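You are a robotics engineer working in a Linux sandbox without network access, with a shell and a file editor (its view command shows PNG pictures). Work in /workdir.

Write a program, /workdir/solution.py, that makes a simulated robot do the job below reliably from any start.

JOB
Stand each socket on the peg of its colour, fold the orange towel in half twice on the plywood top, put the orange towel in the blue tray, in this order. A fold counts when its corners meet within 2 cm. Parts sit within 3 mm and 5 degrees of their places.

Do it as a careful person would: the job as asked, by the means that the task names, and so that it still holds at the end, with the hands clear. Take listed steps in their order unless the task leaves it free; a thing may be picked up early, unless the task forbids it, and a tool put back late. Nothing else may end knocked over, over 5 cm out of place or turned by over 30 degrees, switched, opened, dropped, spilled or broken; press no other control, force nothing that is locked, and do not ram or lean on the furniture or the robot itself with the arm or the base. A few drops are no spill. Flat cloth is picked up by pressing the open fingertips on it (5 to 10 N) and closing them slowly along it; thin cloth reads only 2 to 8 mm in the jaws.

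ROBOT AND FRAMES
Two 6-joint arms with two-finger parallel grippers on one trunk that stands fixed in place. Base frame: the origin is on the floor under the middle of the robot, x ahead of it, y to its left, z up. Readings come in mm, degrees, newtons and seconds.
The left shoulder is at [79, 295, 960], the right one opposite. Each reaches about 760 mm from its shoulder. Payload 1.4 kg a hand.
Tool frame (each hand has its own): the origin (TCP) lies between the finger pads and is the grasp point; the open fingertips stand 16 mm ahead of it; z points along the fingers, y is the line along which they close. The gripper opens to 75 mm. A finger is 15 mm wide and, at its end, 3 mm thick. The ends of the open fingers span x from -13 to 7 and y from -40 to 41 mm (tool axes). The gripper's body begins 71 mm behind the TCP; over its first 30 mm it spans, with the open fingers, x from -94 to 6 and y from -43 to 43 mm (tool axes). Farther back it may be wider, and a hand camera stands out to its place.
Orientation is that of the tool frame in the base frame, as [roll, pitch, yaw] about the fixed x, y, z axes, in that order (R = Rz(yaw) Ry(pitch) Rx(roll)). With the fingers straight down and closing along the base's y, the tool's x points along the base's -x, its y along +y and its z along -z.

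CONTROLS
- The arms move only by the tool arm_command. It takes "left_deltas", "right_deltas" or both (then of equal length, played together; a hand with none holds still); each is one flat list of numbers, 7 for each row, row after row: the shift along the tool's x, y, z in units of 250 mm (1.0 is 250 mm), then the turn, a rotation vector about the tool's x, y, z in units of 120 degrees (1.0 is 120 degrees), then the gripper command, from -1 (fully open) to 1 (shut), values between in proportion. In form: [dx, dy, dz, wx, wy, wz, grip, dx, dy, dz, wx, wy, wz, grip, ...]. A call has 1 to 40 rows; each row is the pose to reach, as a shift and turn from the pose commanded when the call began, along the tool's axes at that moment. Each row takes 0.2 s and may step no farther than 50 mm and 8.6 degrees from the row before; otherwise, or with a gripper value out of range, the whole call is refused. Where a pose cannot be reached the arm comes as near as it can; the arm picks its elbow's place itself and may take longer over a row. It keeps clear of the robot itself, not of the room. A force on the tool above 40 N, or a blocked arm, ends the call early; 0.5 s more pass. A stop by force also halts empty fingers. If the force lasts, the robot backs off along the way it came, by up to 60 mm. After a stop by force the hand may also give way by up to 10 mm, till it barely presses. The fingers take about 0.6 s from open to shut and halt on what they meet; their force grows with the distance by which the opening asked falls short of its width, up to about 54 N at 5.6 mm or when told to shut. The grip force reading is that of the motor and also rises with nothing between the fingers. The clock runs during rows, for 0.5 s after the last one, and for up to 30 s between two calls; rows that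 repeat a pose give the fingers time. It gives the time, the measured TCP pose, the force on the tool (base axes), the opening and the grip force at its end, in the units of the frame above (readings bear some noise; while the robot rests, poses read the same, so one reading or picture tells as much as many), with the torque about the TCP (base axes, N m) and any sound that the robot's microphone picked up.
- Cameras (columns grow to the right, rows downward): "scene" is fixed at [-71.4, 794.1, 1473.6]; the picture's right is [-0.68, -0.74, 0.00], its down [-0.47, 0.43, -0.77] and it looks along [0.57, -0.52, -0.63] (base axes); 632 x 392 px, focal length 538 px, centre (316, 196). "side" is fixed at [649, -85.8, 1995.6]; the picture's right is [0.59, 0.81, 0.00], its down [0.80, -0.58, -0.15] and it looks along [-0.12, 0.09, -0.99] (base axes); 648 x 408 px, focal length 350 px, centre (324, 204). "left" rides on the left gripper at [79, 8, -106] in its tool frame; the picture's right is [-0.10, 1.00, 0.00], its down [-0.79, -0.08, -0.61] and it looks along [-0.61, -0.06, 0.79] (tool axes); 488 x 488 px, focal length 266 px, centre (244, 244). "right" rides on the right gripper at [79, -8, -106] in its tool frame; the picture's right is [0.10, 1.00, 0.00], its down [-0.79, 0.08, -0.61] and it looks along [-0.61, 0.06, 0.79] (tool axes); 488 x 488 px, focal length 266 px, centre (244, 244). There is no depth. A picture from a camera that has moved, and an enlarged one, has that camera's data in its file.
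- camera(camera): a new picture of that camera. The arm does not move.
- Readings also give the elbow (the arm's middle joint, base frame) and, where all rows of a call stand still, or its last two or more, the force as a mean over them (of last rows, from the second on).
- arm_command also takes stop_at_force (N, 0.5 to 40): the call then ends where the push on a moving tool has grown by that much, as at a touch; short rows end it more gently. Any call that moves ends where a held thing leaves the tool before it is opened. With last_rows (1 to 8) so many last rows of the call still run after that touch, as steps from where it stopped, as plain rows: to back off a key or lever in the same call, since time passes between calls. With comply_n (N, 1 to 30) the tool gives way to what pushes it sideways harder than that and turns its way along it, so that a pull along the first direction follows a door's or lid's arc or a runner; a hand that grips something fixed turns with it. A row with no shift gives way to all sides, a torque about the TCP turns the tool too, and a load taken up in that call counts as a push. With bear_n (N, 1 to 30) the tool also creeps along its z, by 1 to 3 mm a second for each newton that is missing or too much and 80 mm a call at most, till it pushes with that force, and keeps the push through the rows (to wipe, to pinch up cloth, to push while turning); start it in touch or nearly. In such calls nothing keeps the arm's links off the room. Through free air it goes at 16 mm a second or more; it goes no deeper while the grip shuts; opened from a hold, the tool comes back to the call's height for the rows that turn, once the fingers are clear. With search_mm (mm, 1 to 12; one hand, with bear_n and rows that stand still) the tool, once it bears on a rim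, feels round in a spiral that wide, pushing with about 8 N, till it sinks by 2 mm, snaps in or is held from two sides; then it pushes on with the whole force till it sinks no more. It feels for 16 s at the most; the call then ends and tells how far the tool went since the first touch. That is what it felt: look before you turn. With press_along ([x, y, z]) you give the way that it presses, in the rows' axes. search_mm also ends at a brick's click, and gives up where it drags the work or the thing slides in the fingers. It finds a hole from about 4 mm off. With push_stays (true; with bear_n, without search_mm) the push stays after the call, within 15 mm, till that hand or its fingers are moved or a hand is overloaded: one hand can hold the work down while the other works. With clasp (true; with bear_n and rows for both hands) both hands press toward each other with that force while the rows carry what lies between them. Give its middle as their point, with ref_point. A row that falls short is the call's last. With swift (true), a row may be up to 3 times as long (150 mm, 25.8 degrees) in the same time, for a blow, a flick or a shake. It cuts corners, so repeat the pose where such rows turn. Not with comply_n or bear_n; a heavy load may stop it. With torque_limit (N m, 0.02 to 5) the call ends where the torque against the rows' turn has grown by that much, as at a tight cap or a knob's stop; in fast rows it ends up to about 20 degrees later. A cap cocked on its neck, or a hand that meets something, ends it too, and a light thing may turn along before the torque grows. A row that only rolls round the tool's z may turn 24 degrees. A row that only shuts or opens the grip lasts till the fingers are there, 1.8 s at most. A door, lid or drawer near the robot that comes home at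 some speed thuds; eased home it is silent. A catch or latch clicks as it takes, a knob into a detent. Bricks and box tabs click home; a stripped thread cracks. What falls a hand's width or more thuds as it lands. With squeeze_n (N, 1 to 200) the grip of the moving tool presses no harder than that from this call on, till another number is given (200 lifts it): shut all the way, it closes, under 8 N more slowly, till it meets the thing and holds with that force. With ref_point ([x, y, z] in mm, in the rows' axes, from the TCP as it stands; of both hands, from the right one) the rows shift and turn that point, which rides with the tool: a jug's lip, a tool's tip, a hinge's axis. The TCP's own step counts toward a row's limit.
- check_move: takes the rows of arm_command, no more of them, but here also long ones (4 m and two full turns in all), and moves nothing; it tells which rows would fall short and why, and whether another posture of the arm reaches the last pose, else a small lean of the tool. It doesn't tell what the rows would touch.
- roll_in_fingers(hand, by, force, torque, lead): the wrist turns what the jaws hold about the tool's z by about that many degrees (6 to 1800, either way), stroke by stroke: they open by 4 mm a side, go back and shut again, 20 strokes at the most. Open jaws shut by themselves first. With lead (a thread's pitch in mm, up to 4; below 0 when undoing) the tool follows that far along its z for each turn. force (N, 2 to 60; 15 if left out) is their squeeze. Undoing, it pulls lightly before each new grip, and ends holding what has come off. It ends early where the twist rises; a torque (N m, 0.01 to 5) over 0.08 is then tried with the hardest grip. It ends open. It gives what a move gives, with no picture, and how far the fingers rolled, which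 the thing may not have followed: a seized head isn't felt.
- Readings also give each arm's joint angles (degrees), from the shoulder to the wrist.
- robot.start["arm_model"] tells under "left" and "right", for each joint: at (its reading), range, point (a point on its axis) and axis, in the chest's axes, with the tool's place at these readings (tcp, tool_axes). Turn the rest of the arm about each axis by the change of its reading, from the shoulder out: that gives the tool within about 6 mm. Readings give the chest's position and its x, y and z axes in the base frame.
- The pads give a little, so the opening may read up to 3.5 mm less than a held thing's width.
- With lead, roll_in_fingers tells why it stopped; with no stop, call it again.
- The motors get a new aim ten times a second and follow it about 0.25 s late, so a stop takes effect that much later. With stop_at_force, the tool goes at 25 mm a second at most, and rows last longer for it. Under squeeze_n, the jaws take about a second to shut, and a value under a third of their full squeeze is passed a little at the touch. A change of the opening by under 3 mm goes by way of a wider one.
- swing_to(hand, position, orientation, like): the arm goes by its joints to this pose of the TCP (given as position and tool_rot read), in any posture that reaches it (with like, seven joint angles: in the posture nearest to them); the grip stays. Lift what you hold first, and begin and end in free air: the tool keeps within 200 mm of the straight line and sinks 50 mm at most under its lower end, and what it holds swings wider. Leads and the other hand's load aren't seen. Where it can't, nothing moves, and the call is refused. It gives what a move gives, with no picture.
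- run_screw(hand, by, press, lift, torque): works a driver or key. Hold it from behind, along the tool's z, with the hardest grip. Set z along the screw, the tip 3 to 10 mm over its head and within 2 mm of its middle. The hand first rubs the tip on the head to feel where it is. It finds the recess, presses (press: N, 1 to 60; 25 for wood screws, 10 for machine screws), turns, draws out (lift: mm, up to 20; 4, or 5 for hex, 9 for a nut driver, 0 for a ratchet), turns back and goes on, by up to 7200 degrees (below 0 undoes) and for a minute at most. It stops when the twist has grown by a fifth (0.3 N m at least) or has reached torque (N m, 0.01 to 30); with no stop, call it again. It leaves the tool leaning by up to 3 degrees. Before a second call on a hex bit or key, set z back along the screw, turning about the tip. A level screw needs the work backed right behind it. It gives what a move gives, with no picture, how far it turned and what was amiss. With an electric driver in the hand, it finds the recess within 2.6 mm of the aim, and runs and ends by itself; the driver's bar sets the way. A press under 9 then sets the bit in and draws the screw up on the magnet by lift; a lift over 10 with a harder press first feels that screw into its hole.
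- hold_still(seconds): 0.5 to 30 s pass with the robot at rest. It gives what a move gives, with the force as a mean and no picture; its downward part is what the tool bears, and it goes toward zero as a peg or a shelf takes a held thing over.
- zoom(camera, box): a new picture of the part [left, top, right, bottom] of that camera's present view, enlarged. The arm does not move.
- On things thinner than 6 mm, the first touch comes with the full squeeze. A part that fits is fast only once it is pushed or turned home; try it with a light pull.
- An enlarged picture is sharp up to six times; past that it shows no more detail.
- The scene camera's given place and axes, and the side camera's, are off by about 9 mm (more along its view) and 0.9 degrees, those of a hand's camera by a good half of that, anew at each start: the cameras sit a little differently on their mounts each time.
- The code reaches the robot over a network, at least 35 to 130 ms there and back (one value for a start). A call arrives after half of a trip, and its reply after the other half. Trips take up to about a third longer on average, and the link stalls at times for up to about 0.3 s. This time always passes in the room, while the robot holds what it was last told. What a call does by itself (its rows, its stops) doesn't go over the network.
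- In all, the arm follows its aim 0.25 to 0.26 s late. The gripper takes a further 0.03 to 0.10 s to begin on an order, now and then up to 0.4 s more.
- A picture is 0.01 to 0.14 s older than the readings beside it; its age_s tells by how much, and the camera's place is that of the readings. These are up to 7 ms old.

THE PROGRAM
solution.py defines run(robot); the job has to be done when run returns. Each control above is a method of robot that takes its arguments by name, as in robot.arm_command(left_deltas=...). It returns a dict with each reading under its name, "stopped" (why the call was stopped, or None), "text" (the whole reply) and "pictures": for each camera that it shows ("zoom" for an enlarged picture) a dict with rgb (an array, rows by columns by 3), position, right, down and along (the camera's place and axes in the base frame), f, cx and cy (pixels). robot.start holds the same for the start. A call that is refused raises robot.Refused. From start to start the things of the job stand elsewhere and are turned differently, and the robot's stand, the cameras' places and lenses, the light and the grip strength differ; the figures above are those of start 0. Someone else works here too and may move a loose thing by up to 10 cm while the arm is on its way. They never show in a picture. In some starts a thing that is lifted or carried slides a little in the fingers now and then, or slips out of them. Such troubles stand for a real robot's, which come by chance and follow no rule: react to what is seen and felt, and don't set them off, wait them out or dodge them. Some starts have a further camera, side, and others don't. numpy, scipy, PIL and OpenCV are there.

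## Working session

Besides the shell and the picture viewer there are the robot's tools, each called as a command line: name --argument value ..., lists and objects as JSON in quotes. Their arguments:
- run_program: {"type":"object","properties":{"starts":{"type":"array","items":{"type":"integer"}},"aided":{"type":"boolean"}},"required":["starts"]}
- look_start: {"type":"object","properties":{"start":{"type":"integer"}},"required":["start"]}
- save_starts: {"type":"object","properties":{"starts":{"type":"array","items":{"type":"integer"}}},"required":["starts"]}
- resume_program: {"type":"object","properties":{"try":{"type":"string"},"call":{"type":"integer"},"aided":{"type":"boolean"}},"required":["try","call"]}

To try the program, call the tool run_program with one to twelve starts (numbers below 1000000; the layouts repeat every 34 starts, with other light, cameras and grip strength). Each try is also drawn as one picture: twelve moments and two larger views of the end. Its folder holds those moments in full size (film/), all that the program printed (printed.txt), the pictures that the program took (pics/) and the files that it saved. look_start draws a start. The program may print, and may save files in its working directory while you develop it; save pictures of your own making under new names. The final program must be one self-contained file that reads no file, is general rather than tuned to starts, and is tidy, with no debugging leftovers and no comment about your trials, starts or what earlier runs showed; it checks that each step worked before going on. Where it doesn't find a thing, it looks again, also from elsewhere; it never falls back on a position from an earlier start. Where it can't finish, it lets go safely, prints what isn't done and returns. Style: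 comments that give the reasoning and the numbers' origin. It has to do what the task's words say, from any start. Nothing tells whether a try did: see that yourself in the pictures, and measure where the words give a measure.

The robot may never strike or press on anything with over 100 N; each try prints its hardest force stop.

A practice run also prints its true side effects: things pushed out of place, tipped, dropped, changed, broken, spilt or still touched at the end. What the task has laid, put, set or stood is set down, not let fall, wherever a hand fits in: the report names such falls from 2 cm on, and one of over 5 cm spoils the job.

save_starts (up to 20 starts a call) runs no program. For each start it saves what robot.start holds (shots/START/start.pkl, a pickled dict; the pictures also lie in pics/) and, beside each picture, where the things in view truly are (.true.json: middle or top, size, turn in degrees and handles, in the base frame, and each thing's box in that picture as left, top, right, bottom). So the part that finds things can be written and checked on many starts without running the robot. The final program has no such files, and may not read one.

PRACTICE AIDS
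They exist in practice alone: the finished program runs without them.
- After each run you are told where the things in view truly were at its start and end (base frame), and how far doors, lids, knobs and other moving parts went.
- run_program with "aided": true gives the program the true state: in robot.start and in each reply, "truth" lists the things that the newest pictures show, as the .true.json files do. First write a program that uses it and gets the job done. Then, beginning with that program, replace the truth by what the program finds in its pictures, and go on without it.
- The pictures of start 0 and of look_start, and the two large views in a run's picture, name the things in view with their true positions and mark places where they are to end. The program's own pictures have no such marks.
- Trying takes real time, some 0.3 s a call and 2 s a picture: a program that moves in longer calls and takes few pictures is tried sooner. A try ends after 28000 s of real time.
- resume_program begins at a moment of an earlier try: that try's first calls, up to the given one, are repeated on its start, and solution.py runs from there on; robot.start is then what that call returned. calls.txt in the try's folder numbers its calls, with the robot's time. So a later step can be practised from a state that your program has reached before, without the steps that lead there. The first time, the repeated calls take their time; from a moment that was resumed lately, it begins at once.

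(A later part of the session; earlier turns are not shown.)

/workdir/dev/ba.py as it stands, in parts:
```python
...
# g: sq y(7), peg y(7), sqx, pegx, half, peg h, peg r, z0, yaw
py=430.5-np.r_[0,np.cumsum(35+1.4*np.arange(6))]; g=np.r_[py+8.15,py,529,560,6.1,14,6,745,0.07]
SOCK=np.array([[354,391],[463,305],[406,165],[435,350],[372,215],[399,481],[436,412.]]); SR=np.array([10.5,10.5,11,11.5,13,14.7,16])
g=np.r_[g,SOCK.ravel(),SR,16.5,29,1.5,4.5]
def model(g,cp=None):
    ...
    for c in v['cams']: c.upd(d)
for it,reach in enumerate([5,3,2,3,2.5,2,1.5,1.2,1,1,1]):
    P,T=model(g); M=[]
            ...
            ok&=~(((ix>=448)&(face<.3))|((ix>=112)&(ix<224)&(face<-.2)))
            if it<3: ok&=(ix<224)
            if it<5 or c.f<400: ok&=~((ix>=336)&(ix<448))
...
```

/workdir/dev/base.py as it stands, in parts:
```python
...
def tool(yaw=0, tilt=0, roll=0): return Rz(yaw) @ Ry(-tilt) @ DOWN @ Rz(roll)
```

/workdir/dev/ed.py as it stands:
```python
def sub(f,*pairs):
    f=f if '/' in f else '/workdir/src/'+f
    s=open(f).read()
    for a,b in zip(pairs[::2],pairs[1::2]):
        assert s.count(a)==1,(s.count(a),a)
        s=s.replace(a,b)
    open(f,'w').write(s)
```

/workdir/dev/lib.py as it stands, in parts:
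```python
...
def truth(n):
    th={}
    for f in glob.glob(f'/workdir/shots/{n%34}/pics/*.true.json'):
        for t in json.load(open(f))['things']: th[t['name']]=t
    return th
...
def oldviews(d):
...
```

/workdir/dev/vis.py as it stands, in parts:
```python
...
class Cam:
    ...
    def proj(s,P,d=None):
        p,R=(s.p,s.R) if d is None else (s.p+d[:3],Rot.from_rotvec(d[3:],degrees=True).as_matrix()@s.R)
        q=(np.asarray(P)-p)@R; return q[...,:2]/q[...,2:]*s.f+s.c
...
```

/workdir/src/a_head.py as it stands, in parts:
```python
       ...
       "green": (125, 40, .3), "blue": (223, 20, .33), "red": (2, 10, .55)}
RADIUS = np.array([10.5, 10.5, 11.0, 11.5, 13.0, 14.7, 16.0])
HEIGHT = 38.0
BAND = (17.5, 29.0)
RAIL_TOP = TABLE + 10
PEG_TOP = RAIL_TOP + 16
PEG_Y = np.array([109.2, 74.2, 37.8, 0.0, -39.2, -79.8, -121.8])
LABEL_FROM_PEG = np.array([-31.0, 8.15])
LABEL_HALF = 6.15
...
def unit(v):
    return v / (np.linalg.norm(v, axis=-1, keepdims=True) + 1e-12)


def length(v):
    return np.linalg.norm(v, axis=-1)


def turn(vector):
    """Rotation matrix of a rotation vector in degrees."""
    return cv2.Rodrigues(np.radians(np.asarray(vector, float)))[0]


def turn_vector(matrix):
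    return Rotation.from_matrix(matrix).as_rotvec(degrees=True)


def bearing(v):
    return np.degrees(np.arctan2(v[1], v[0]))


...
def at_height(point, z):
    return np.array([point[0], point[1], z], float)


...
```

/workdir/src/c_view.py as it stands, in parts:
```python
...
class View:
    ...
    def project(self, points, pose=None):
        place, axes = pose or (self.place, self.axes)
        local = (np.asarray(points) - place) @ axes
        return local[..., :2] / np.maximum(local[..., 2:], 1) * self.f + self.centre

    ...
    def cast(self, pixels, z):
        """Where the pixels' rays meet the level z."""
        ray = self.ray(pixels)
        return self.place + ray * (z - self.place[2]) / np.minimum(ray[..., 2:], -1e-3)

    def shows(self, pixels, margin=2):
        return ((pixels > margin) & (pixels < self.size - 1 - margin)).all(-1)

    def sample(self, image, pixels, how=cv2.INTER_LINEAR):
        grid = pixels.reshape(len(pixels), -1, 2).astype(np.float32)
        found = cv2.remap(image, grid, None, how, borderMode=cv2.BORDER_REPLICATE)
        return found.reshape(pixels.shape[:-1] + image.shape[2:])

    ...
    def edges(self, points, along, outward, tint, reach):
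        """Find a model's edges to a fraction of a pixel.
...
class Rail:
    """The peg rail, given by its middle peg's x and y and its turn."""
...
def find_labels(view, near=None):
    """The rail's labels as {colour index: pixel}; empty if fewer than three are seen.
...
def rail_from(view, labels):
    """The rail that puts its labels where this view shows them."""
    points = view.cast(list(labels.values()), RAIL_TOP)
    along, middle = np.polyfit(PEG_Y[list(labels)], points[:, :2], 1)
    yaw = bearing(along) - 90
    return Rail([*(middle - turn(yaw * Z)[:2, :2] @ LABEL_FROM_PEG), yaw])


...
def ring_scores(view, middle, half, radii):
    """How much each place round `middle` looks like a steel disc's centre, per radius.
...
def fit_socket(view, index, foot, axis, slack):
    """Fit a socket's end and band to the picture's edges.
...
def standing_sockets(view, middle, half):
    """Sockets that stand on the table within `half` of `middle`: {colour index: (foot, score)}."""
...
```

View /workdir/view/a.png

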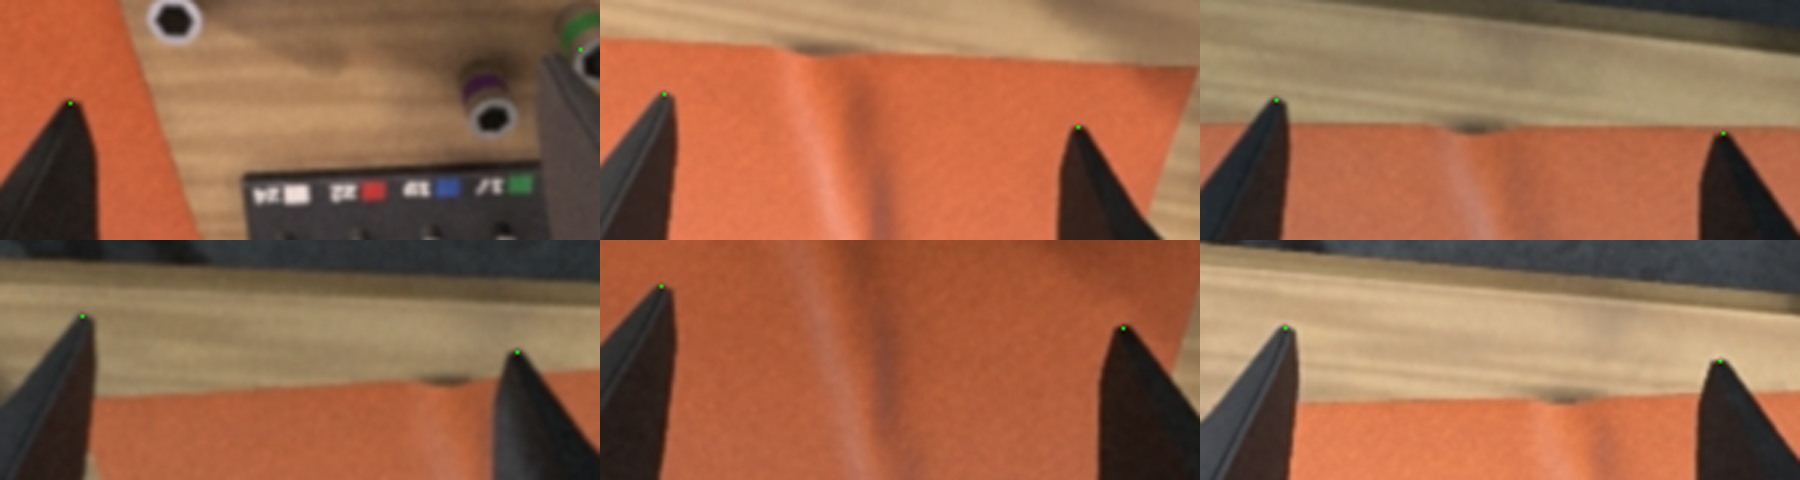

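```bash
cd /workdir/src; cat > b_arm.py <<'E'
# ---------------------------------------------------------------- one arm

JOINTS = [0, 1, 3, 4, 5, 6]             # the third of the seven readings is a dummy


class Arm:
    """Kinematics of one arm, with what is known of its errors and its friction."""

    def __init__(self, start, name):
        self.name, self.side = name, 1 if name == "left" else -1
        model, chest = start["arm_model"][name], np.array(start["chest position"])
        self.zero, self.limits, points, axes = (
            np.array(model[key])[JOINTS] for key in ("at", "range", "point", "axis"))
        self.points, self.axes = points + chest, unit(axes)
        self.base = self.points[0]
        self.tcp = np.array(model["tcp"]) + chest
        self.tool = Rotation.from_matrix(np.array(model["tool_axes"]).T).as_matrix()
        picture = start["pictures"][name]
        self.lens = self.tool.T @ (picture["position"] - self.tcp)
        self.lens_axes = self.tool.T @ np.array([picture[k] for k in ("right", "down", "along")]).T
        self.errors = np.zeros(18)      # joint offsets, joint play, camera shift and turn
        self.friction = np.array([.2, .85, .65, .7, .52, .45])
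        self.way = np.zeros(6)          # from -1 to 1: against which side friction holds
        self.grip = -1.0
        self.read(start)
        self.aim = self.joints.copy()

    def read(self, reply):
        """Take in a reply. The joints come from the tool's pose, which has more digits."""
        axes = Rotation.from_euler("xyz", reply[self.name + "_tool_rot"], degrees=True).as_matrix()
        rough = np.array(reply[self.name + "_joint angles"])[JOINTS]
        self.joints = self.solve(np.array(reply[self.name + "_position"]), axes, rough, -3)[0]
        self.width = reply[self.name + "_gripper_width"]
        self.force = np.array(reply[self.name + "_ft_force"])

    def forward(self, joints):
        """Tool place, tool axes and Jacobian (mm and degrees per degree) of an ideal arm."""
        rotation, shift, points, axes = np.eye(3), np.zeros(3), [], []
        for point, axis, angle in zip(self.points, self.axes, joints - self.zero):
            points.append(rotation @ point + shift)
            axes.append(rotation @ axis)
            rotation = rotation @ turn(axis * angle)
            shift = points[-1] - rotation @ point
        place, axes = rotation @ self.tcp + shift, np.array(axes)
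        return place, rotation @ self.tool, np.vstack([np.radians(np.cross(axes, place - points)).T, axes.T])

    def solve(self, place, axes, joints, margin=0):
        """Joints of an ideal arm for this pose, and whether they reach it."""
        weight = np.array([1, 1, 1, 4, 4, 4])           # a degree counts like 4 mm
        for _ in range(25):
            here, frame, jacobian = self.forward(joints)
            error = np.r_[place - here, turn_vector(axes @ frame.T)] * weight
            if abs(error).max() < .02:
                return joints, True
            jacobian *= weight[:, None]
            step = np.linalg.solve(jacobian.T @ jacobian + .01 * np.eye(6), jacobian.T @ error)
            joints = np.clip(joints + step * min(1, 25 / abs(step).max()),
                             self.limits[:, 0] + margin, self.limits[:, 1] - margin)
        return joints, False

    def true_pose(self, joints, way):
        return self.forward(joints + self.errors[:6] - self.errors[6:12] * way)[:2]

    def pose(self):
        """Where the tool truly is."""
        return self.true_pose(self.joints, self.way)

    def mount(self):
        return self.lens + self.errors[12:15], turn(self.errors[15:]) @ self.lens_axes

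    def camera(self, joints, way):
        (place, axes), (lens, lens_axes) = self.true_pose(joints, way), self.mount()
        return place + axes @ lens, axes @ lens_axes


E
cat > d_towelview.py <<'E'
# ---------------------------------------------------------------- towel, tray and fingers in pictures

def cloth_mask(view):
    """Under every light the towel's hue stays below 22 degrees and the wood's above 28."""
    hue, saturation, value = cv2.split(view.hsv)
    return (abs(hue - 15) < 10) & (saturation > .25) & (saturation * value > .13)


def largest_patch(mask):
    mask = cv2.morphologyEx(mask.astype(np.uint8), cv2.MORPH_OPEN, np.ones((3, 3)))
    outlines = cv2.findContours(mask, cv2.RETR_EXTERNAL, cv2.CHAIN_APPROX_NONE)[0]
    return max(outlines, key=cv2.contourArea)[:, 0].astype(float) if outlines else None


def quadrangle(points):
    """The four points that span the largest area, counter-clockwise."""
    hull = cv2.convexHull(points[:, :2].astype(np.float32))[:, 0].astype(float)
    box = cv2.boxPoints(cv2.minAreaRect(hull.astype(np.float32))).astype(float)
    corners = sorted(box, key=lambda p: bearing(p - box.mean(0)))
    for k in list(range(4)) * 3:
        chord = corners[(k + 1) % 4] - corners[k - 1]
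        corners[k] = hull[np.argmax(hull @ [chord[1], -chord[0]])]
    return np.array([at_height(corner, points[0, 2]) for corner in corners])


CLOTH = np.array([.45, -.8, .35], np.float32)           # high on the towel, near zero on wood


def corner_pixels(view):
    """Sharp corners of the flat towel that lie clear on wood in this view."""
    outline = largest_patch(cloth_mask(view))
    if outline is None:
        return []
    corners, found = quadrangle(view.cast(outline, TABLE + 1)), []
    for k, corner in enumerate(corners):
        ways = unit(corners[[(k + 1) % 4, k - 1]] - corner)
        if abs(ways[0] @ ways[1]) > .25 or not view.shows(view.project(corner), 5):
            continue
        lines = []
        for way, inward in (ways, ways[::-1]):
            points = corner + np.outer(np.linspace(6, 70, 24), way)
            pixels, _, good = view.edges(points, way, -inward, CLOTH, 5)
            if good.sum() >= 16:
                dx, dy, x, y = cv2.fitLine(pixels[good].astype(np.float32), cv2.DIST_L1, 0, .01, .01).ravel()
                line = np.array([dy, -dx, dx * y - dy * x])
                if (abs(pixels @ line[:2] + line[2]) < .8).sum() >= 16:
                    lines.append(line)
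        if len(lines) == 2:
            crossing = np.cross(*lines)
            found.append(crossing[:2] / crossing[2])
    return found


FINGERTIPS = np.array([[5.5, -39.3, 15.5], [5.5, 39.3, 15.5]])


def fingertip_pixels(view):
    """The two open fingertips as seen against the towel, or None."""
    place, axes = view.arm.true_pose(view.joints, view.way)
    warmth, per_mm, found = view.rgb[..., 0] - view.rgb[..., 2], view.f / 145, []
    grid = np.stack(np.meshgrid(np.arange(-13, 13, .15), np.arange(-13, 16, .15)), -1)
    for guess in view.project(place + FINGERTIPS @ axes.T):
        pixels = guess + grid * per_mm
        patch = view.sample(warmth, pixels, cv2.INTER_CUBIC)
        behind = np.percentile(patch, 70)
        outline = largest_patch(patch < behind / 2)
        if behind < 35 or outline is None:
            return None
        top = outline[:, 1].min()
        tip = outline[outline[:, 1] < top + 8, 0]
        if top < 3 or outline[:, 1].max() < len(grid) - 2 or np.ptp(tip) > 45:
            return None
        found.append(pixels[int(top), int(round(tip.mean()))])
    return np.array(found)


E
cd ../dev; cat > ba2.py <<'E'
from lib import *
import sys
def gather(d):
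    n=int(d.split('start')[1]); th=truth(n); T=np.array(th['plywood top']['top']); s=pickle.load(open(f'../shots/{n}/start.pkl','rb'))
    arms={h:Arm(s,h) for h in('left','right')}; out=[]; C=np.array(th['orange towel']['corners'])
    for v in oldviews(d):
        a=arms[v.hand]; a.read(v.reading); v.joints=a.joints; v.arm=a
        v.way=np.clip((a.solve(*v.cmd[v.hand],a.joints)[0]-a.joints)/a.friction*1.5,-1,1)
        v.lab=find_labels(v); v.pts=[]
        for k,(f,sc) in standing_sockets(v,T+[-130,340,0],(140,300)).items():
            f,ax,ag=fit_socket(v,k,f,Z,np.array([9,9,9,3,3,3])); c=at_height(th[COLOURS[k]+' banded socket']['centre'],735+33)
            if ag>.6 and length(f[:2]-c[:2])<45: v.pts.append((c,v.project(f+33*ax)))
        for u in corner_pixels(v):
            p=v.cast(u,736); e=length(C-p)
            if e.min()<80: v.pts.append((C[e.argmin()],u))
        v.tips=fingertip_pixels(v) if a.width>74 else None
        v.rgb=v.hsv=None; v.reading=None
        out.append(v)
    return arms,out
if not os.path.exists('g.pkl') or len(sys.argv)>1:
    pickle.dump({d:gather(d) for d in ['../runs/004_start0']+sorted(glob.glob('../runs/005_*'))},open('g.pkl','wb'))
G=pickle.load(open('g.pkl','rb'))
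def grav(a,q):
    p,R,J=a.forward(q); ax=J[3:].T
    # joint points
    rot,sh,P=np.eye(3),np.zeros(3),[]
    for pt,x,an in zip(a.points,a.axes,q-a.zero):
        P.append(rot@pt+sh); rot=rot@turn(x*an); sh=P[-1]-rot@pt
    M=[(1,(P[1]+P[2])/2,1.4),(2,(P[2]+P[3])/2,1.),(3,P[4],.5),(4,P[5],.4),(5,p+R@[-35,0,-100],.8)]
    return np.array([sum(np.cross(c-P[j],-9.81*m*Z)@ax[j]/1000 for k,c,m in M if k>=j) for j in range(6)])
for d,(arms,V) in G.items():
  for h,a in arms.items():
    W=[v for v in V if v.hand==h and (v.lab or v.pts)][:22]
    if not W: continue
    tp=[(v.tips-v.centre)/v.f for v in V if v.hand==h and v.tips is not None]; tips=np.median(tp,0) if tp else None
    rl=[rail_from(v,v.lab).pose for v in W if v.lab]; r0=np.median(rl,0) if rl else np.zeros(3)
    for v in W: v.g=grav(a,v.joints)-[0,8,4.5,0,0,0]
    sig=np.r_[[3]*6,[.2]*6,8,8,8,.4,.4,.4, 99,99,99,9, .1,.1,1,1]
    def rv(v,x,dq=0):
        a.errors=x[:18]; rail=Rail(r0+x[18:21]); pose=a.camera(v.joints+dq+v.g*np.r_[0,x[22:26],0],v.way)
        P=[rail.labels[k]+x[21]*Z for k in v.lab]+[p for p,u in v.pts]; U=list(v.lab.values())+[u for p,u in v.pts]
        return (v.project(P,pose)-U).ravel()
    x=np.zeros(26)
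    for it in range(2):
        for v in W:
            J=np.array([(rv(v,x,e*.01)-rv(v,x))/.01 for e in np.eye(6)]).T*.12
            v.W=np.linalg.inv(np.linalg.cholesky(J@J.T+np.eye(len(J))*(.5*v.f/266)**2))
        def res(x):
            r=[v.W@rv(v,x) for v in W]+[x/sig]
            if tips is not None:
                l,R=a.mount(); q=(FINGERTIPS-l)@R; r.append((q[:,:2]/q[:,2:]-tips).ravel()*266/.6)
            return np.concatenate(r)
        s=least_squares(res,x,loss='soft_l1',max_nfev=15); x=s.x
    print(d[-7:],h[0],len(tp),'off',x[:6],'play',x[6:12],'cam',x[12:15].round(1),'rail',(r0+x[18:21]).round(1),x[21].round(1),'sag',x[22:],'rms %.2f px %.1f'%(np.sqrt(np.mean(s.fun**2)),np.sqrt(np.mean(np.concatenate([rv(v,x)*266/v.f for v in W])**2))))
E
time python3 ba2.py
```

```text
_start0 l 0 off [ 0.15  1.58 -1.75  0.59  0.89  3.  ] play [0.17 0.02 0.02 0.18 0.12 0.06] cam [-8.6 -3.9 -0.2] rail [555.7 321.2   0.2] 0.0 sag [-0.   -0.01  0.37 -0.4 ] rms 0.66 px 0.8
_start1 l 1 off [ 0.01 -1.84  2.3  -3.02  0.04 -2.04] play [ 0.05  0.05  0.07  0.1   0.06 -0.01] cam [ 0.5 -5.6 -5.5] rail [605.6 371.5  -0.1] 0.1 sag [ 0.12  0.   -0.74  0.96] rms 3.72 px 2.6
_start1 r 1 off [ 1.03  1.09 -1.48  0.78  3.01  0.37] play [ 0.12 -0.08 -0.03  0.02 -0.09  0.07] cam [ 1.6 -1.   4.9] rail [611.7 387.1  -0. ] -7.8 sag [-0.01 -0.   -0.04 -0.24] rms 0.60 px 0.6
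start16 l 2 off [-0.24 -0.27 -0.17  0.34  0.71  5.23] play [ 0.08 -0.07  0.01  0.05  0.07  0.03] cam [-2.  -3.3  0.9] rail [506.2 322.2  -0. ] -0.4 sag [ 0.01  0.01 -0.06  0.21] rms 1.19 px 1.2
start16 r 1 off [-0.16 -0.3   0.11 -0.01  0.33  6.38] play [ 0.09 -0.01  0.05  0.08  0.17 -0.04] cam [11.6  0.9 -6.2] rail [505.  326.9  -0.1] -0.3 sag [ 0.07 -0.01 -0.03  0.34] rms 0.77 px 0.8
start20 l 3 off [ 0.45  0.08 -0.25  0.22  1.02 -0.85] play [ 0.07 -0.05 -0.05  0.08  0.01 -0.05] cam [ 0.1 -5.4 -4.2] rail [456.3 321.8   0. ] -0.6 sag [ 0.01  0.01 -0.12  0.19] rms 1.43 px 1.0
start20 r 1 off [ 0.68  1.76 -1.83  2.44  2.1   0.53] play [ 0.17 -0.19  0.1  -0.03 -0.2   0.06] cam [ 9.4 -2.2 -6.3] rail [ 0. -0.  0.] 0.0 sag [-0.04  0.01  0.03 -0.45] rms 0.77 px 1.0
_start3 l 4 off [-0.55  0.97 -1.64  1.99 -0.76  1.82] play [ 0.11 -0.04  0.01  0.02  0.08  0.06] cam [-9.1 -4.4  3. ] rail [506.3 321.8  -0.1] -0.8 sag [-0.06  0.05  0.1  -0.24] rms 1.21 px 1.5
_start3 r 1 off [ 0.42 -0.2  -0.33 -0.77  0.22 -2.69] play [ 0.03  0.04 -0.02 -0.02  0.03  0.12] cam [-8.3  1.6  1.9] rail [506.1 331.3   0.2] -2.3 sag [ 0.07 -0.    0.32  0.41] rms 0.68 px 0.7
_start7 l 1 off [-0.7   0.34 -0.96  1.32 -1.22  0.78] play [0.09 0.   0.02 0.02 0.11 0.07] cam [ 6.5 -7.1  3.2] rail [556.1 221.9   0. ] 0.1 sag [ 0.04  0.    0.21 -0.18] rms 1.07 px 1.3
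_start7 r 1 off [ 0.39 -1.02  1.05 -1.37  1.39  3.51] play [ 0.08 -0.09 -0.08  0.08  0.04  0.06] cam [-14.8  -2.   11.5] rail [ 0.  0. -0.] 0.0 sag [ 0.08  0.   -0.25  0.02] rms 0.60 px 0.8
_start9 l 1 off [ 0.96 -0.41  0.07  0.45  2.01 -1.45] play [ 0.25 -0.01  0.04  0.21 -0.01  0.09] cam [ 1.1  4.1 -5.6] rail [505.9 422.1  -0.1] 0.2 sag [-0.   -0.03 -0.19  0.24] rms 1.01 px 1.3
_start9 r 2 off [-0.81 -1.56  0.31  0.99 -0.87 -2.87] play [-0.19 -0.02 -0.02  0.08 -0.22 -0.02] cam [-0.5  3.   3.2] rail [507.5 431.9  -0.5] -4.4 sag [0.13 0.01 1.6  0.5 ] rms 0.97 px 1.4
real	0m32.013s
user	0m31.287s
sys	0m1.299s
```

```bash
cd /workdir/dev; cat > ba3.py <<'E'
from lib import *
G=pickle.load(open('g.pkl','rb'))
for d,(arms,V) in G.items():
    n=int(d.split('start')[1]); T=np.array(truth(n)['plywood top']['top'])
    W=[v for v in V if v.hand=='left' and len(v.lab)>=4 and len(v.pts)>=1][:14]
    def rv(v,g,c):
        rail=Rail([T[0]-24+g[0],T[1]+341.8+g[1],0])
        P=np.array([rail.labels[k]+g[2]*Z+g[3]*PEG_Y[k]*Y/100 for k in v.lab]+[p for p,u in v.pts]); U=list(v.lab.values())+[u for p,u in v.pts]
        q=(P-v.place-c[:3])@(turn(c[3:])@v.axes); q=q[:,:2]/q[:,2:]; q=q*(1+g[4]/100+g[5]/100*(q**2).sum(1,keepdims=True))+g[6:8]/266
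        return (q*v.f+v.centre-U).ravel()*266/v.f
    for pr in (1e3,.01):
        s=least_squares(lambda x:np.concatenate([rv(v,x[:8],x[8+6*i:14+6*i]) for i,v in enumerate(W)]+[x[4:8]*pr]),np.zeros(8+6*len(W)),loss='soft_l1',f_scale=.3,max_nfev=40)
        print(n,len(W),s.x[:8],'med %.2f p90 %.2f max %.1f'%(np.median(abs(s.fun)),np.percentile(abs(s.fun),90),abs(s.fun).max()))
E
time python3 ba3.py
```

```text
0 11 [-2.08 -0.43  1.76 -1.85 -0.   -0.    0.    0.  ] med 0.05 p90 0.21 max 1.0
0 11 [-1.89  0.04  1.52 -1.82 -1.8  -0.42  1.44 -1.28] med 0.05 p90 0.16 max 0.9
1 10 [-2.12  0.21  2.22 -2.02  0.   -0.   -0.   -0.  ] med 0.15 p90 0.63 max 28.7
1 10 [-1.37  0.12  1.89 -2.23  2.11 -0.96  0.07 10.98] med 0.17 p90 0.56 max 28.1
16 9 [-1.43  0.27  1.64 -1.76 -0.    0.    0.    0.  ] med 0.13 p90 0.41 max 1.4
16 9 [ -2.39   0.03   2.21  -1.64  -3.69  -0.09   1.04 -10.82] med 0.10 p90 0.42 max 1.1
20 8 [-1.18  0.08  1.35 -1.59 -0.    0.    0.    0.  ] med 0.09 p90 0.41 max 1.3
20 8 [-2.05 -0.23  2.04 -1.44 -2.61 -0.19  1.53 -7.99] med 0.08 p90 0.30 max 1.1
3 9 [-1.92 -0.16  2.26 -2.09 -0.    0.    0.    0.  ] med 0.10 p90 0.40 max 2.0
3 9 [-2.02 -0.34  2.17 -1.74 -1.96  0.16  1.17 -6.3 ] med 0.09 p90 0.34 max 2.0
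7 8 [-1.6   0.09  1.88 -1.82 -0.    0.   -0.    0.  ] med 0.11 p90 0.45 max 1.0
7 8 [-1.29  0.14  1.76 -1.83  0.94 -0.1   0.    9.36] med 0.11 p90 0.35 max 1.0
9 10 [-1.52  0.01  2.04 -1.78  0.   -0.    0.   -0.  ] med 0.07 p90 0.32 max 1.7
9 10 [ -1.99  -0.34   2.27  -1.67  -1.99   0.09   0.96 -10.12] med 0.08 p90 0.28 max 1.3
real	0m16.465s
user	0m32.087s
sys	0m0.041s
```

```bash
cd /workdir/dev; python3 - <<'E'
from ed import sub
sub('./ba.py',"py=430.5-np.r_[0,np.cumsum(35+1.4*np.arange(6))]; g=np.r_[py+8.15,py,529,560,6.1,14,6,745,0.07]","py=321.6+.982*np.array([109.2, 74.2, 37.8, 0.0, -39.2, -79.8, -121.8]); g=np.r_[py+8,py,523.2,553.2,6.05,15.2,6,747,0.0]",
"16.5,29,1.5,4.5]","17.5,29,1.8,4.5]","if it<3: ok&=(ix<224)","if it<1: ok&=(ix<224)","[5,3,2,3,2.5,2,1.5,1.2,1,1,1]","[2,2,2,2,2,1.5,1.5,1.2,1,1,1]",
"for it,reach in","""import lib
GV=[v for v in lib.oldviews('../runs/004_start0')+lib.oldviews('../runs/003_start0') if not v.zoom] if False else [v for v in lib.oldviews('../runs/004_start0') if not v.zoom]
views=views[:11]
for v,w in zip(views,GV):
    lab=lib.find_labels(w); P=[[g[14],g[k],g[19]] for k in lab]; U=list(lab.values()); c=v['cams'][0]; c.p,c.R=c.p0,c.R0
    for rep in range(2):
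        d=least_squares(lambda d:np.r_[(c.proj(P,d)-U).ravel()/.3,(d[:3]-[0,-8,-4])/8,(d[3:]-[0,-.5,2])/1],np.zeros(6),loss='soft_l1').x
        w.place=c.p+d[:3]; w.axes=lib.turn(d[3:])@c.R
        if rep==0:
          for k in range(7):
            ce,sc=lib.ring_scores(w,np.r_[SOCK[k],773],(10,10),[SR[k]])
            if sc.max()>.6: P.append(np.r_[SOCK[k],773]); U.append(w.project(ce.reshape(-1,3)[sc.argmax()]))
    for c in v['cams']: c.p,c.R=w.place,w.axes
for it,reach in""","ok&=(ix<224)","pass")
E
python3 ba.py
```

```text
[436.89 402.74 367.15 330.16 291.74 251.96 210.78] [-34.15 -35.6  -36.98 -38.42 -39.78 -41.18] 
 [428.95 394.78 359.2  322.22 283.82 243.97 202.82] [-34.16 -35.58 -36.98 -38.41 -39.84 -41.16] 
 [522.59 554.1    6.13  13.2    5.9  747.4    0.08] 
 [ 0.03  0.03 -0.02 -0.17 -0.25  0.19  0.21 -0.28  0.19 -0.08 -0.25 -0.07  0.08  0.38] [10.88 11.09 11.39 12.26 13.69 15.35 16.69 15.96 28.29  1.71  4.37]
[0.14 0.12 0.12 0.16 0.16 0.14 0.14 0.14 0.16 0.14 0.11]
```

```bash
cd /workdir/dev; python3 - <<'E'
from ed import sub
sub('a_head.py',"[10.5, 10.5, 11.0, 11.5, 13.0, 14.7, 16.0]","[10.9, 10.9, 11.4, 12.2, 13.6, 15.3, 16.7]","(17.5, 29.0)","(16.0, 28.3)","TABLE + 10","TABLE + 12.3","RAIL_TOP + 16","RAIL_TOP + 15",
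"[109.2, 74.2, 37.8, 0.0, -39.2, -79.8, -121.8]","[106.8, 72.6, 37.0, 0.0, -38.4, -78.2, -119.4]","[-31.0, 8.15]","[-31.5, 8.0]","6.15","6.1")
sub('./ba2.py',"99,99,99,9, .1,.1,1,1]","99,99,99,.3, .1,.1,1,1,3]","x=np.zeros(26)","x=np.zeros(27)","return (v.project(P,pose)-U).ravel()","return ((v.project(P,pose)-v.centre)*(1+x[26]/100)+v.centre-U).ravel()",
"if e.min()<80: v.pts","if e.min()<60: v.pts",
"'rail',(r0+x[18:21]).round(1),x[21].round(1),","")
E
time python3 ba2.py 1
```

```text
_start0 l 0 off [ 0.26 -0.38  0.29 -0.15  0.9   2.71] play [ 0.16  0.03 -0.   -0.01  0.12  0.07] cam [-10.   -1.6   8.4] sag [ 0.03 -0.01  0.35 -0.91 -0.41] rms 0.38 px 0.5
_start1 l 1 off [ 0.06 -2.41  3.08 -3.63  0.12 -2.02] play [ 0.09  0.09  0.06  0.01  0.02 -0.02] cam [-0.1 -4.8 -2.9] sag [ 0.17  0.03 -0.49  1.48 -0.24] rms 1.16 px 1.8
_start1 r 1 off [ 0.84 -0.46 -0.13  0.21  2.7  -0.05] play [ 0.23 -0.06 -0.02  0.04  0.01  0.11] cam [ 1.  -0.9  4.1] sag [0.05 0.01 0.47 0.18 1.6 ] rms 0.46 px 0.5
start16 l 2 off [-0.22 -0.36  0.14 -0.11  0.72  5.24] play [ 0.1   0.    0.02 -0.02  0.04  0.03] cam [-1.7 -3.4  1.9] sag [0.04 0.03 0.29 0.15 0.11] rms 0.82 px 0.8
start16 r 1 off [-0.02 -1.23  0.62 -0.15  0.31  6.29] play [ 0.16  0.02  0.05  0.14  0.19 -0.1 ] cam [10.9  1.3 -6.8] sag [ 0.13 -0.    0.45  0.49  1.38] rms 0.65 px 0.9
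start20 l 3 off [ 0.43 -0.35  0.39 -0.29  0.92 -1.02] play [ 0.07 -0.05  0.    0.06 -0.    0.01] cam [-0.8 -5.8 -1.6] sag [ 0.03  0.01  0.2  -0.2  -0.41] rms 1.16 px 0.9
start20 r 1 off [ 0.67  1.09 -1.96  2.9   2.    0.26] play [ 0.22 -0.18  0.06  0.04 -0.18  0.05] cam [ 8.7 -1.9 -7.2] sag [ 0.01  0.01  0.59 -0.07  1.76] rms 0.57 px 0.8
_start3 l 4 off [-0.52  0.55 -1.14  1.57 -0.78  1.68] play [ 0.16  0.01  0.04 -0.02  0.08  0.06] cam [-8.9 -4.3  3.7] sag [-0.02  0.07  0.53 -0.31  0.72] rms 0.85 px 1.2
_start3 r 1 off [ 0.55 -0.69  0.55 -1.42  0.27 -2.59] play [ 0.01  0.01  0.   -0.04 -0.03  0.1 ] cam [-8.2  1.8  2. ] sag [ 0.06 -0.    0.3   0.36  0.06] rms 0.62 px 0.6
_start7 l 1 off [-0.64  0.12 -0.44  0.87 -1.06  0.8 ] play [ 0.1   0.   -0.03  0.05  0.05  0.07] cam [ 6.6 -6.8  3.8] sag [ 0.05 -0.    0.36 -0.08  0.15] rms 0.68 px 1.0
_start7 r 1 off [ 0.39 -1.1   1.12 -1.4   1.4   3.51] play [ 0.08 -0.09 -0.08  0.08  0.04  0.06] cam [-14.9  -2.   11.4] sag [ 0.08  0.   -0.22  0.03  0.09] rms 0.60 px 0.8
_start9 l 1 off [ 0.81 -0.2   0.14  0.37  1.62 -1.86] play [ 0.16 -0.02  0.01  0.11 -0.    0.06] cam [ 2.1  3.4 -5.1] sag [ 0.03 -0.02 -0.17 -0.37  0.24] rms 0.83 px 1.3
_start9 r 2 off [-0.32 -0.21 -0.21  0.89 -0.44 -2.38] play [-0.01 -0.08 -0.04  0.02 -0.17  0.01] cam [0.7 3.2 4.2] sag [ 0.07 -0.    0.92  0.16 -1.82] rms 0.88 px 1.1
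real	0m29.433s
user	0m29.176s
sys	0m1.077s
```

```bash
cd /workdir/dev; cat >> ba2.py <<'E'
    if os.environ.get('V') and h=='left' and d.split('start')[1] in os.environ['V'].split():
        for v in W:
            r=v.W@rv(v,x); J=np.array([(rv(v,x,e*.01)-rv(v,x))/.01 for e in np.eye(6)]).T
            print('   ',len(v.lab),[(int(p[2]),round(float(e),1)) for (p,u),e in zip(v.pts,length(r.reshape(-1,2))[len(v.lab):]) if e>2],'%.1f'%abs(r).max(),'dq',-.12**2*J.T@v.W.T@r,v.way.round(0),v.g[3:5])
        print(res(x)[-4:])
E
V="1 20" python3 ba2.py | grep -A16 -E "start(1|20) l" | grep -v " r "
```

```text
_start1 l 1 off [ 0.06 -2.41  3.08 -3.63  0.12 -2.02] play [ 0.09  0.09  0.06  0.01  0.02 -0.02] cam [-0.1 -4.8 -2.9] sag [ 0.17  0.03 -0.49  1.48 -0.24] rms 1.16 px 1.8
    7 [(768, 2.2)] 2.0 dq [-0.05 -0.05 -0.    0.08  0.02  0.06] [ 1. -1.  0. -1.  1.  1.] [0.74 0.03]
    7 [] 2.5 dq [-0.01  0.02 -0.01 -0.04  0.02  0.01] [-1.  1. -1.  1.  1. -1.] [0.63 0.02]
    6 [(736, 5.4)] 5.1 dq [-0.1  -0.14  0.14  0.21 -0.02 -0.17] [ 1.  1.  1. -1.  1.  1.] [ 0.89 -0.05]
    7 [] 1.0 dq [ 0.01 -0.03  0.08  0.13  0.02 -0.01] [-1.  1. -1.  1. -1. -1.] [0.8  0.12]
    6 [(768, 2.4)] 2.1 dq [ 0.04  0.    0.07  0.06 -0.05  0.08] [ 1. -1. -1.  1.  1. -1.] [ 0.44 -0.04]
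    7 [] 4.1 dq [-0.27  0.02  0.19  0.24  0.2  -0.2 ] [-1. -1. -1.  0. -0.  1.] [0.42 0.06]
    6 [] 1.3 dq [-0.05  0.01 -0.1  -0.08  0.01 -0.02] [ 1. -1. -1. -1.  1.  1.] [ 0.74 -0.11]
    4 [] 1.7 dq [-0.1  -0.02 -0.1  -0.13  0.1  -0.16] [-0.  1. -1.  1. -1. -1.] [0.63 0.17]
    7 [] 2.1 dq [-0.05  0.08 -0.13 -0.17  0.08 -0.03] [ 1. -1.  1. -1.  1.  1.] [0.86 0.04]
    0 [(768, 3.5), (736, 4.1)] 3.9 dq [ 0.2   0.21 -0.08 -0.31 -0.14  0.15] [ 1.  1. -1.  1.  1.  1.] [0.79 0.  ]
    0 [(768, 2.7), (736, 3.7)] 3.1 dq [ 0.1   0.09  0.09  0.04 -0.17  0.17] [ 1.  1. -1.  1.  1.  1.] [ 0.82 -0.11]
    0 [(736, 2.4)] 2.3 dq [ 0.16 -0.   -0.02 -0.03 -0.09 -0.02] [-1.  1. -1.  1. -1. -1.] [0.74 0.14]
    0 [] 0.7 dq [ 0.07 -0.01 -0.    0.   -0.04 -0.01] [1. 1. 0. 0. 1. 1.] [0.95 0.02]
    0 [(768, 4.0), (768, 3.0), (736, 2.7)] 3.9 dq [ 0.28  0.1   0.05 -0.1  -0.35  0.22] [-1. -1.  1.  1. -1.  1.] [0.17 0.06]
    7 [] 1.6 dq [-0.06 -0.05 -0.    0.08  0.06  0.04] [-1. -1.  1.  1. -1. -1.] [0.77 0.02]
[ 7.75  0.17 -2.43  0.73]
--
start20 l 3 off [ 0.43 -0.35  0.39 -0.29  0.92 -1.02] play [ 0.07 -0.05  0.    0.06 -0.    0.01] cam [-0.8 -5.8 -1.6] sag [ 0.03  0.01  0.2  -0.2  -0.41] rms 1.16 px 0.9
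    4 [(736, 2.3)] 2.3 dq [-0.01 -0.03 -0.03 -0.02  0.01 -0.05] [-1. -1. -0. -0. -1. -1.] [0.74 0.01]
    7 [] 2.3 dq [-0.08 -0.06 -0.02  0.   -0.03  0.03] [ 1.  1. -1. -1.  1.  1.] [0.59 0.01]
    6 [(736, 4.9)] 4.9 dq [ 0.05 -0.2   0.02  0.1  -0.05 -0.14] [ 1.  1. -0. -1.  1.  1.] [ 0.85 -0.08]
    6 [] 0.4 dq [ 0.04 -0.02  0.    0.01 -0.02 -0.  ] [ 1.  1. -1.  1. -1. -1.] [0.8  0.12]
    6 [] 2.4 dq [-0.08  0.07 -0.03 -0.07 -0.07  0.16] [ 1. -1. -1.  1.  1. -1.] [ 0.45 -0.04]
    7 [] 2.2 dq [ 0.05 -0.01  0.09  0.1  -0.08  0.01] [-1. -1.  1. -0. -1.  1.] [0.44 0.06]
    7 [(736, 2.5)] 2.5 dq [ 0.09 -0.06  0.01  0.06 -0.08  0.02] [ 1. -1.  1.  1.  1.  1.] [ 0.65 -0.16]
    3 [] 1.0 dq [ 0.03  0.05  0.07  0.02  0.03 -0.04] [ 1.  1. -1.  1. -1.  0.] [0.52 0.19]
    4 [] 0.8 dq [ 0.    0.01 -0.01  0.   -0.05  0.03] [ 1. -1.  1. -1.  1.  1.] [0.89 0.03]
    0 [] 1.8 dq [-0.12  0.06  0.03 -0.01  0.15 -0.01] [ 1.  1. -1.  1.  1.  1.] [ 0.75 -0.05]
    0 [(736, 4.5)] 4.2 dq [-0.06  0.1  -0.04 -0.13  0.08 -0.08] [-0.  1. -1.  1.  1.  1.] [ 0.65 -0.17]
    0 [(736, 3.5)] 2.7 dq [-0.2   0.13  0.07 -0.02  0.26  0.01] [-1.  1. -1.  1. -1. -1.] [0.59 0.04]
    0 [] 1.0 dq [-0.09  0.03  0.03  0.02  0.05  0.02] [ 1.  1.  1. -1.  1.  1.] [ 0.92 -0.04]
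    0 [(736, 2.4)] 2.4 dq [ 0.2  -0.04 -0.11 -0.09 -0.11  0.01] [-1.  1. -1. -1.  1.  1.] [ 1.13 -0.08]
    0 [] 1.3 dq [ 0.07 -0.05 -0.11 -0.06 -0.06  0.05] [ 1. -1.  1.  1. -1.  1.] [0.2  0.06]
    4 [] 1.4 dq [ 0.05 -0.   -0.    0.02 -0.03 -0.05] [ 0. -1. -0.  1. -1. -1.] [0.76 0.02]
```

```bash
cd /workdir/dev; cat > k4.py <<'E'
from lib import *
for d in ['../runs/004_start0']+sorted(glob.glob('../runs/005_*'))[:3]:
  n=int(d.split('start')[1]); s=pickle.load(open(f'../shots/{n}/start.pkl','rb')); a=Arm(s,'left'); A=[];B=[]
  for t,r,c in pickle.load(open(d+'/log.pkl','rb')):
    if t.startswith('move'):
        a.read(r); e=np.radians(a.joints-a.solve(*c['left'],a.joints)[0]); J=a.forward(a.joints)[2]; J[:3]*=180/np.pi/1000
        M=np.linalg.inv(J.T); w=np.array([1,1,1,25,25,25])
        A.append(np.hstack([M*e,M])*w[:,None]); B.append(np.r_[r['left_ft_force'],r['left_torque']]*w)
  A=np.vstack(A);B=np.concatenate(B); x=np.linalg.lstsq(A,B,rcond=None)[0]; print(x,(A@x-B).reshape(-1,6).std(0))
E
python3 k4.py
```

```text
[ 0.29  1.94  1.16  1.05  1.78  4.04  0.06  0.12  0.18  0.12 -0.03  0.01] [2.28 0.6  0.71 0.56 0.87 0.57]
[-0.67  1.53 -0.6   1.56  2.81  3.05  0.03 -0.01 -0.06 -0.06 -0.01  0.01] [2.53 1.15 1.05 0.49 0.83 0.8 ]
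[ 0.46  0.05 -0.13  2.31  3.11  3.04 -0.02 -0.01 -0.04 -0.03  0.01 -0.01] [1.82 1.15 1.02 0.49 0.78 0.38]
[-8.93  0.03  0.04  2.69  3.    3.82 -0.02  0.04  0.07  0.02  0.    0.01] [2.02 1.23 0.7  0.59 0.62 0.57]
```

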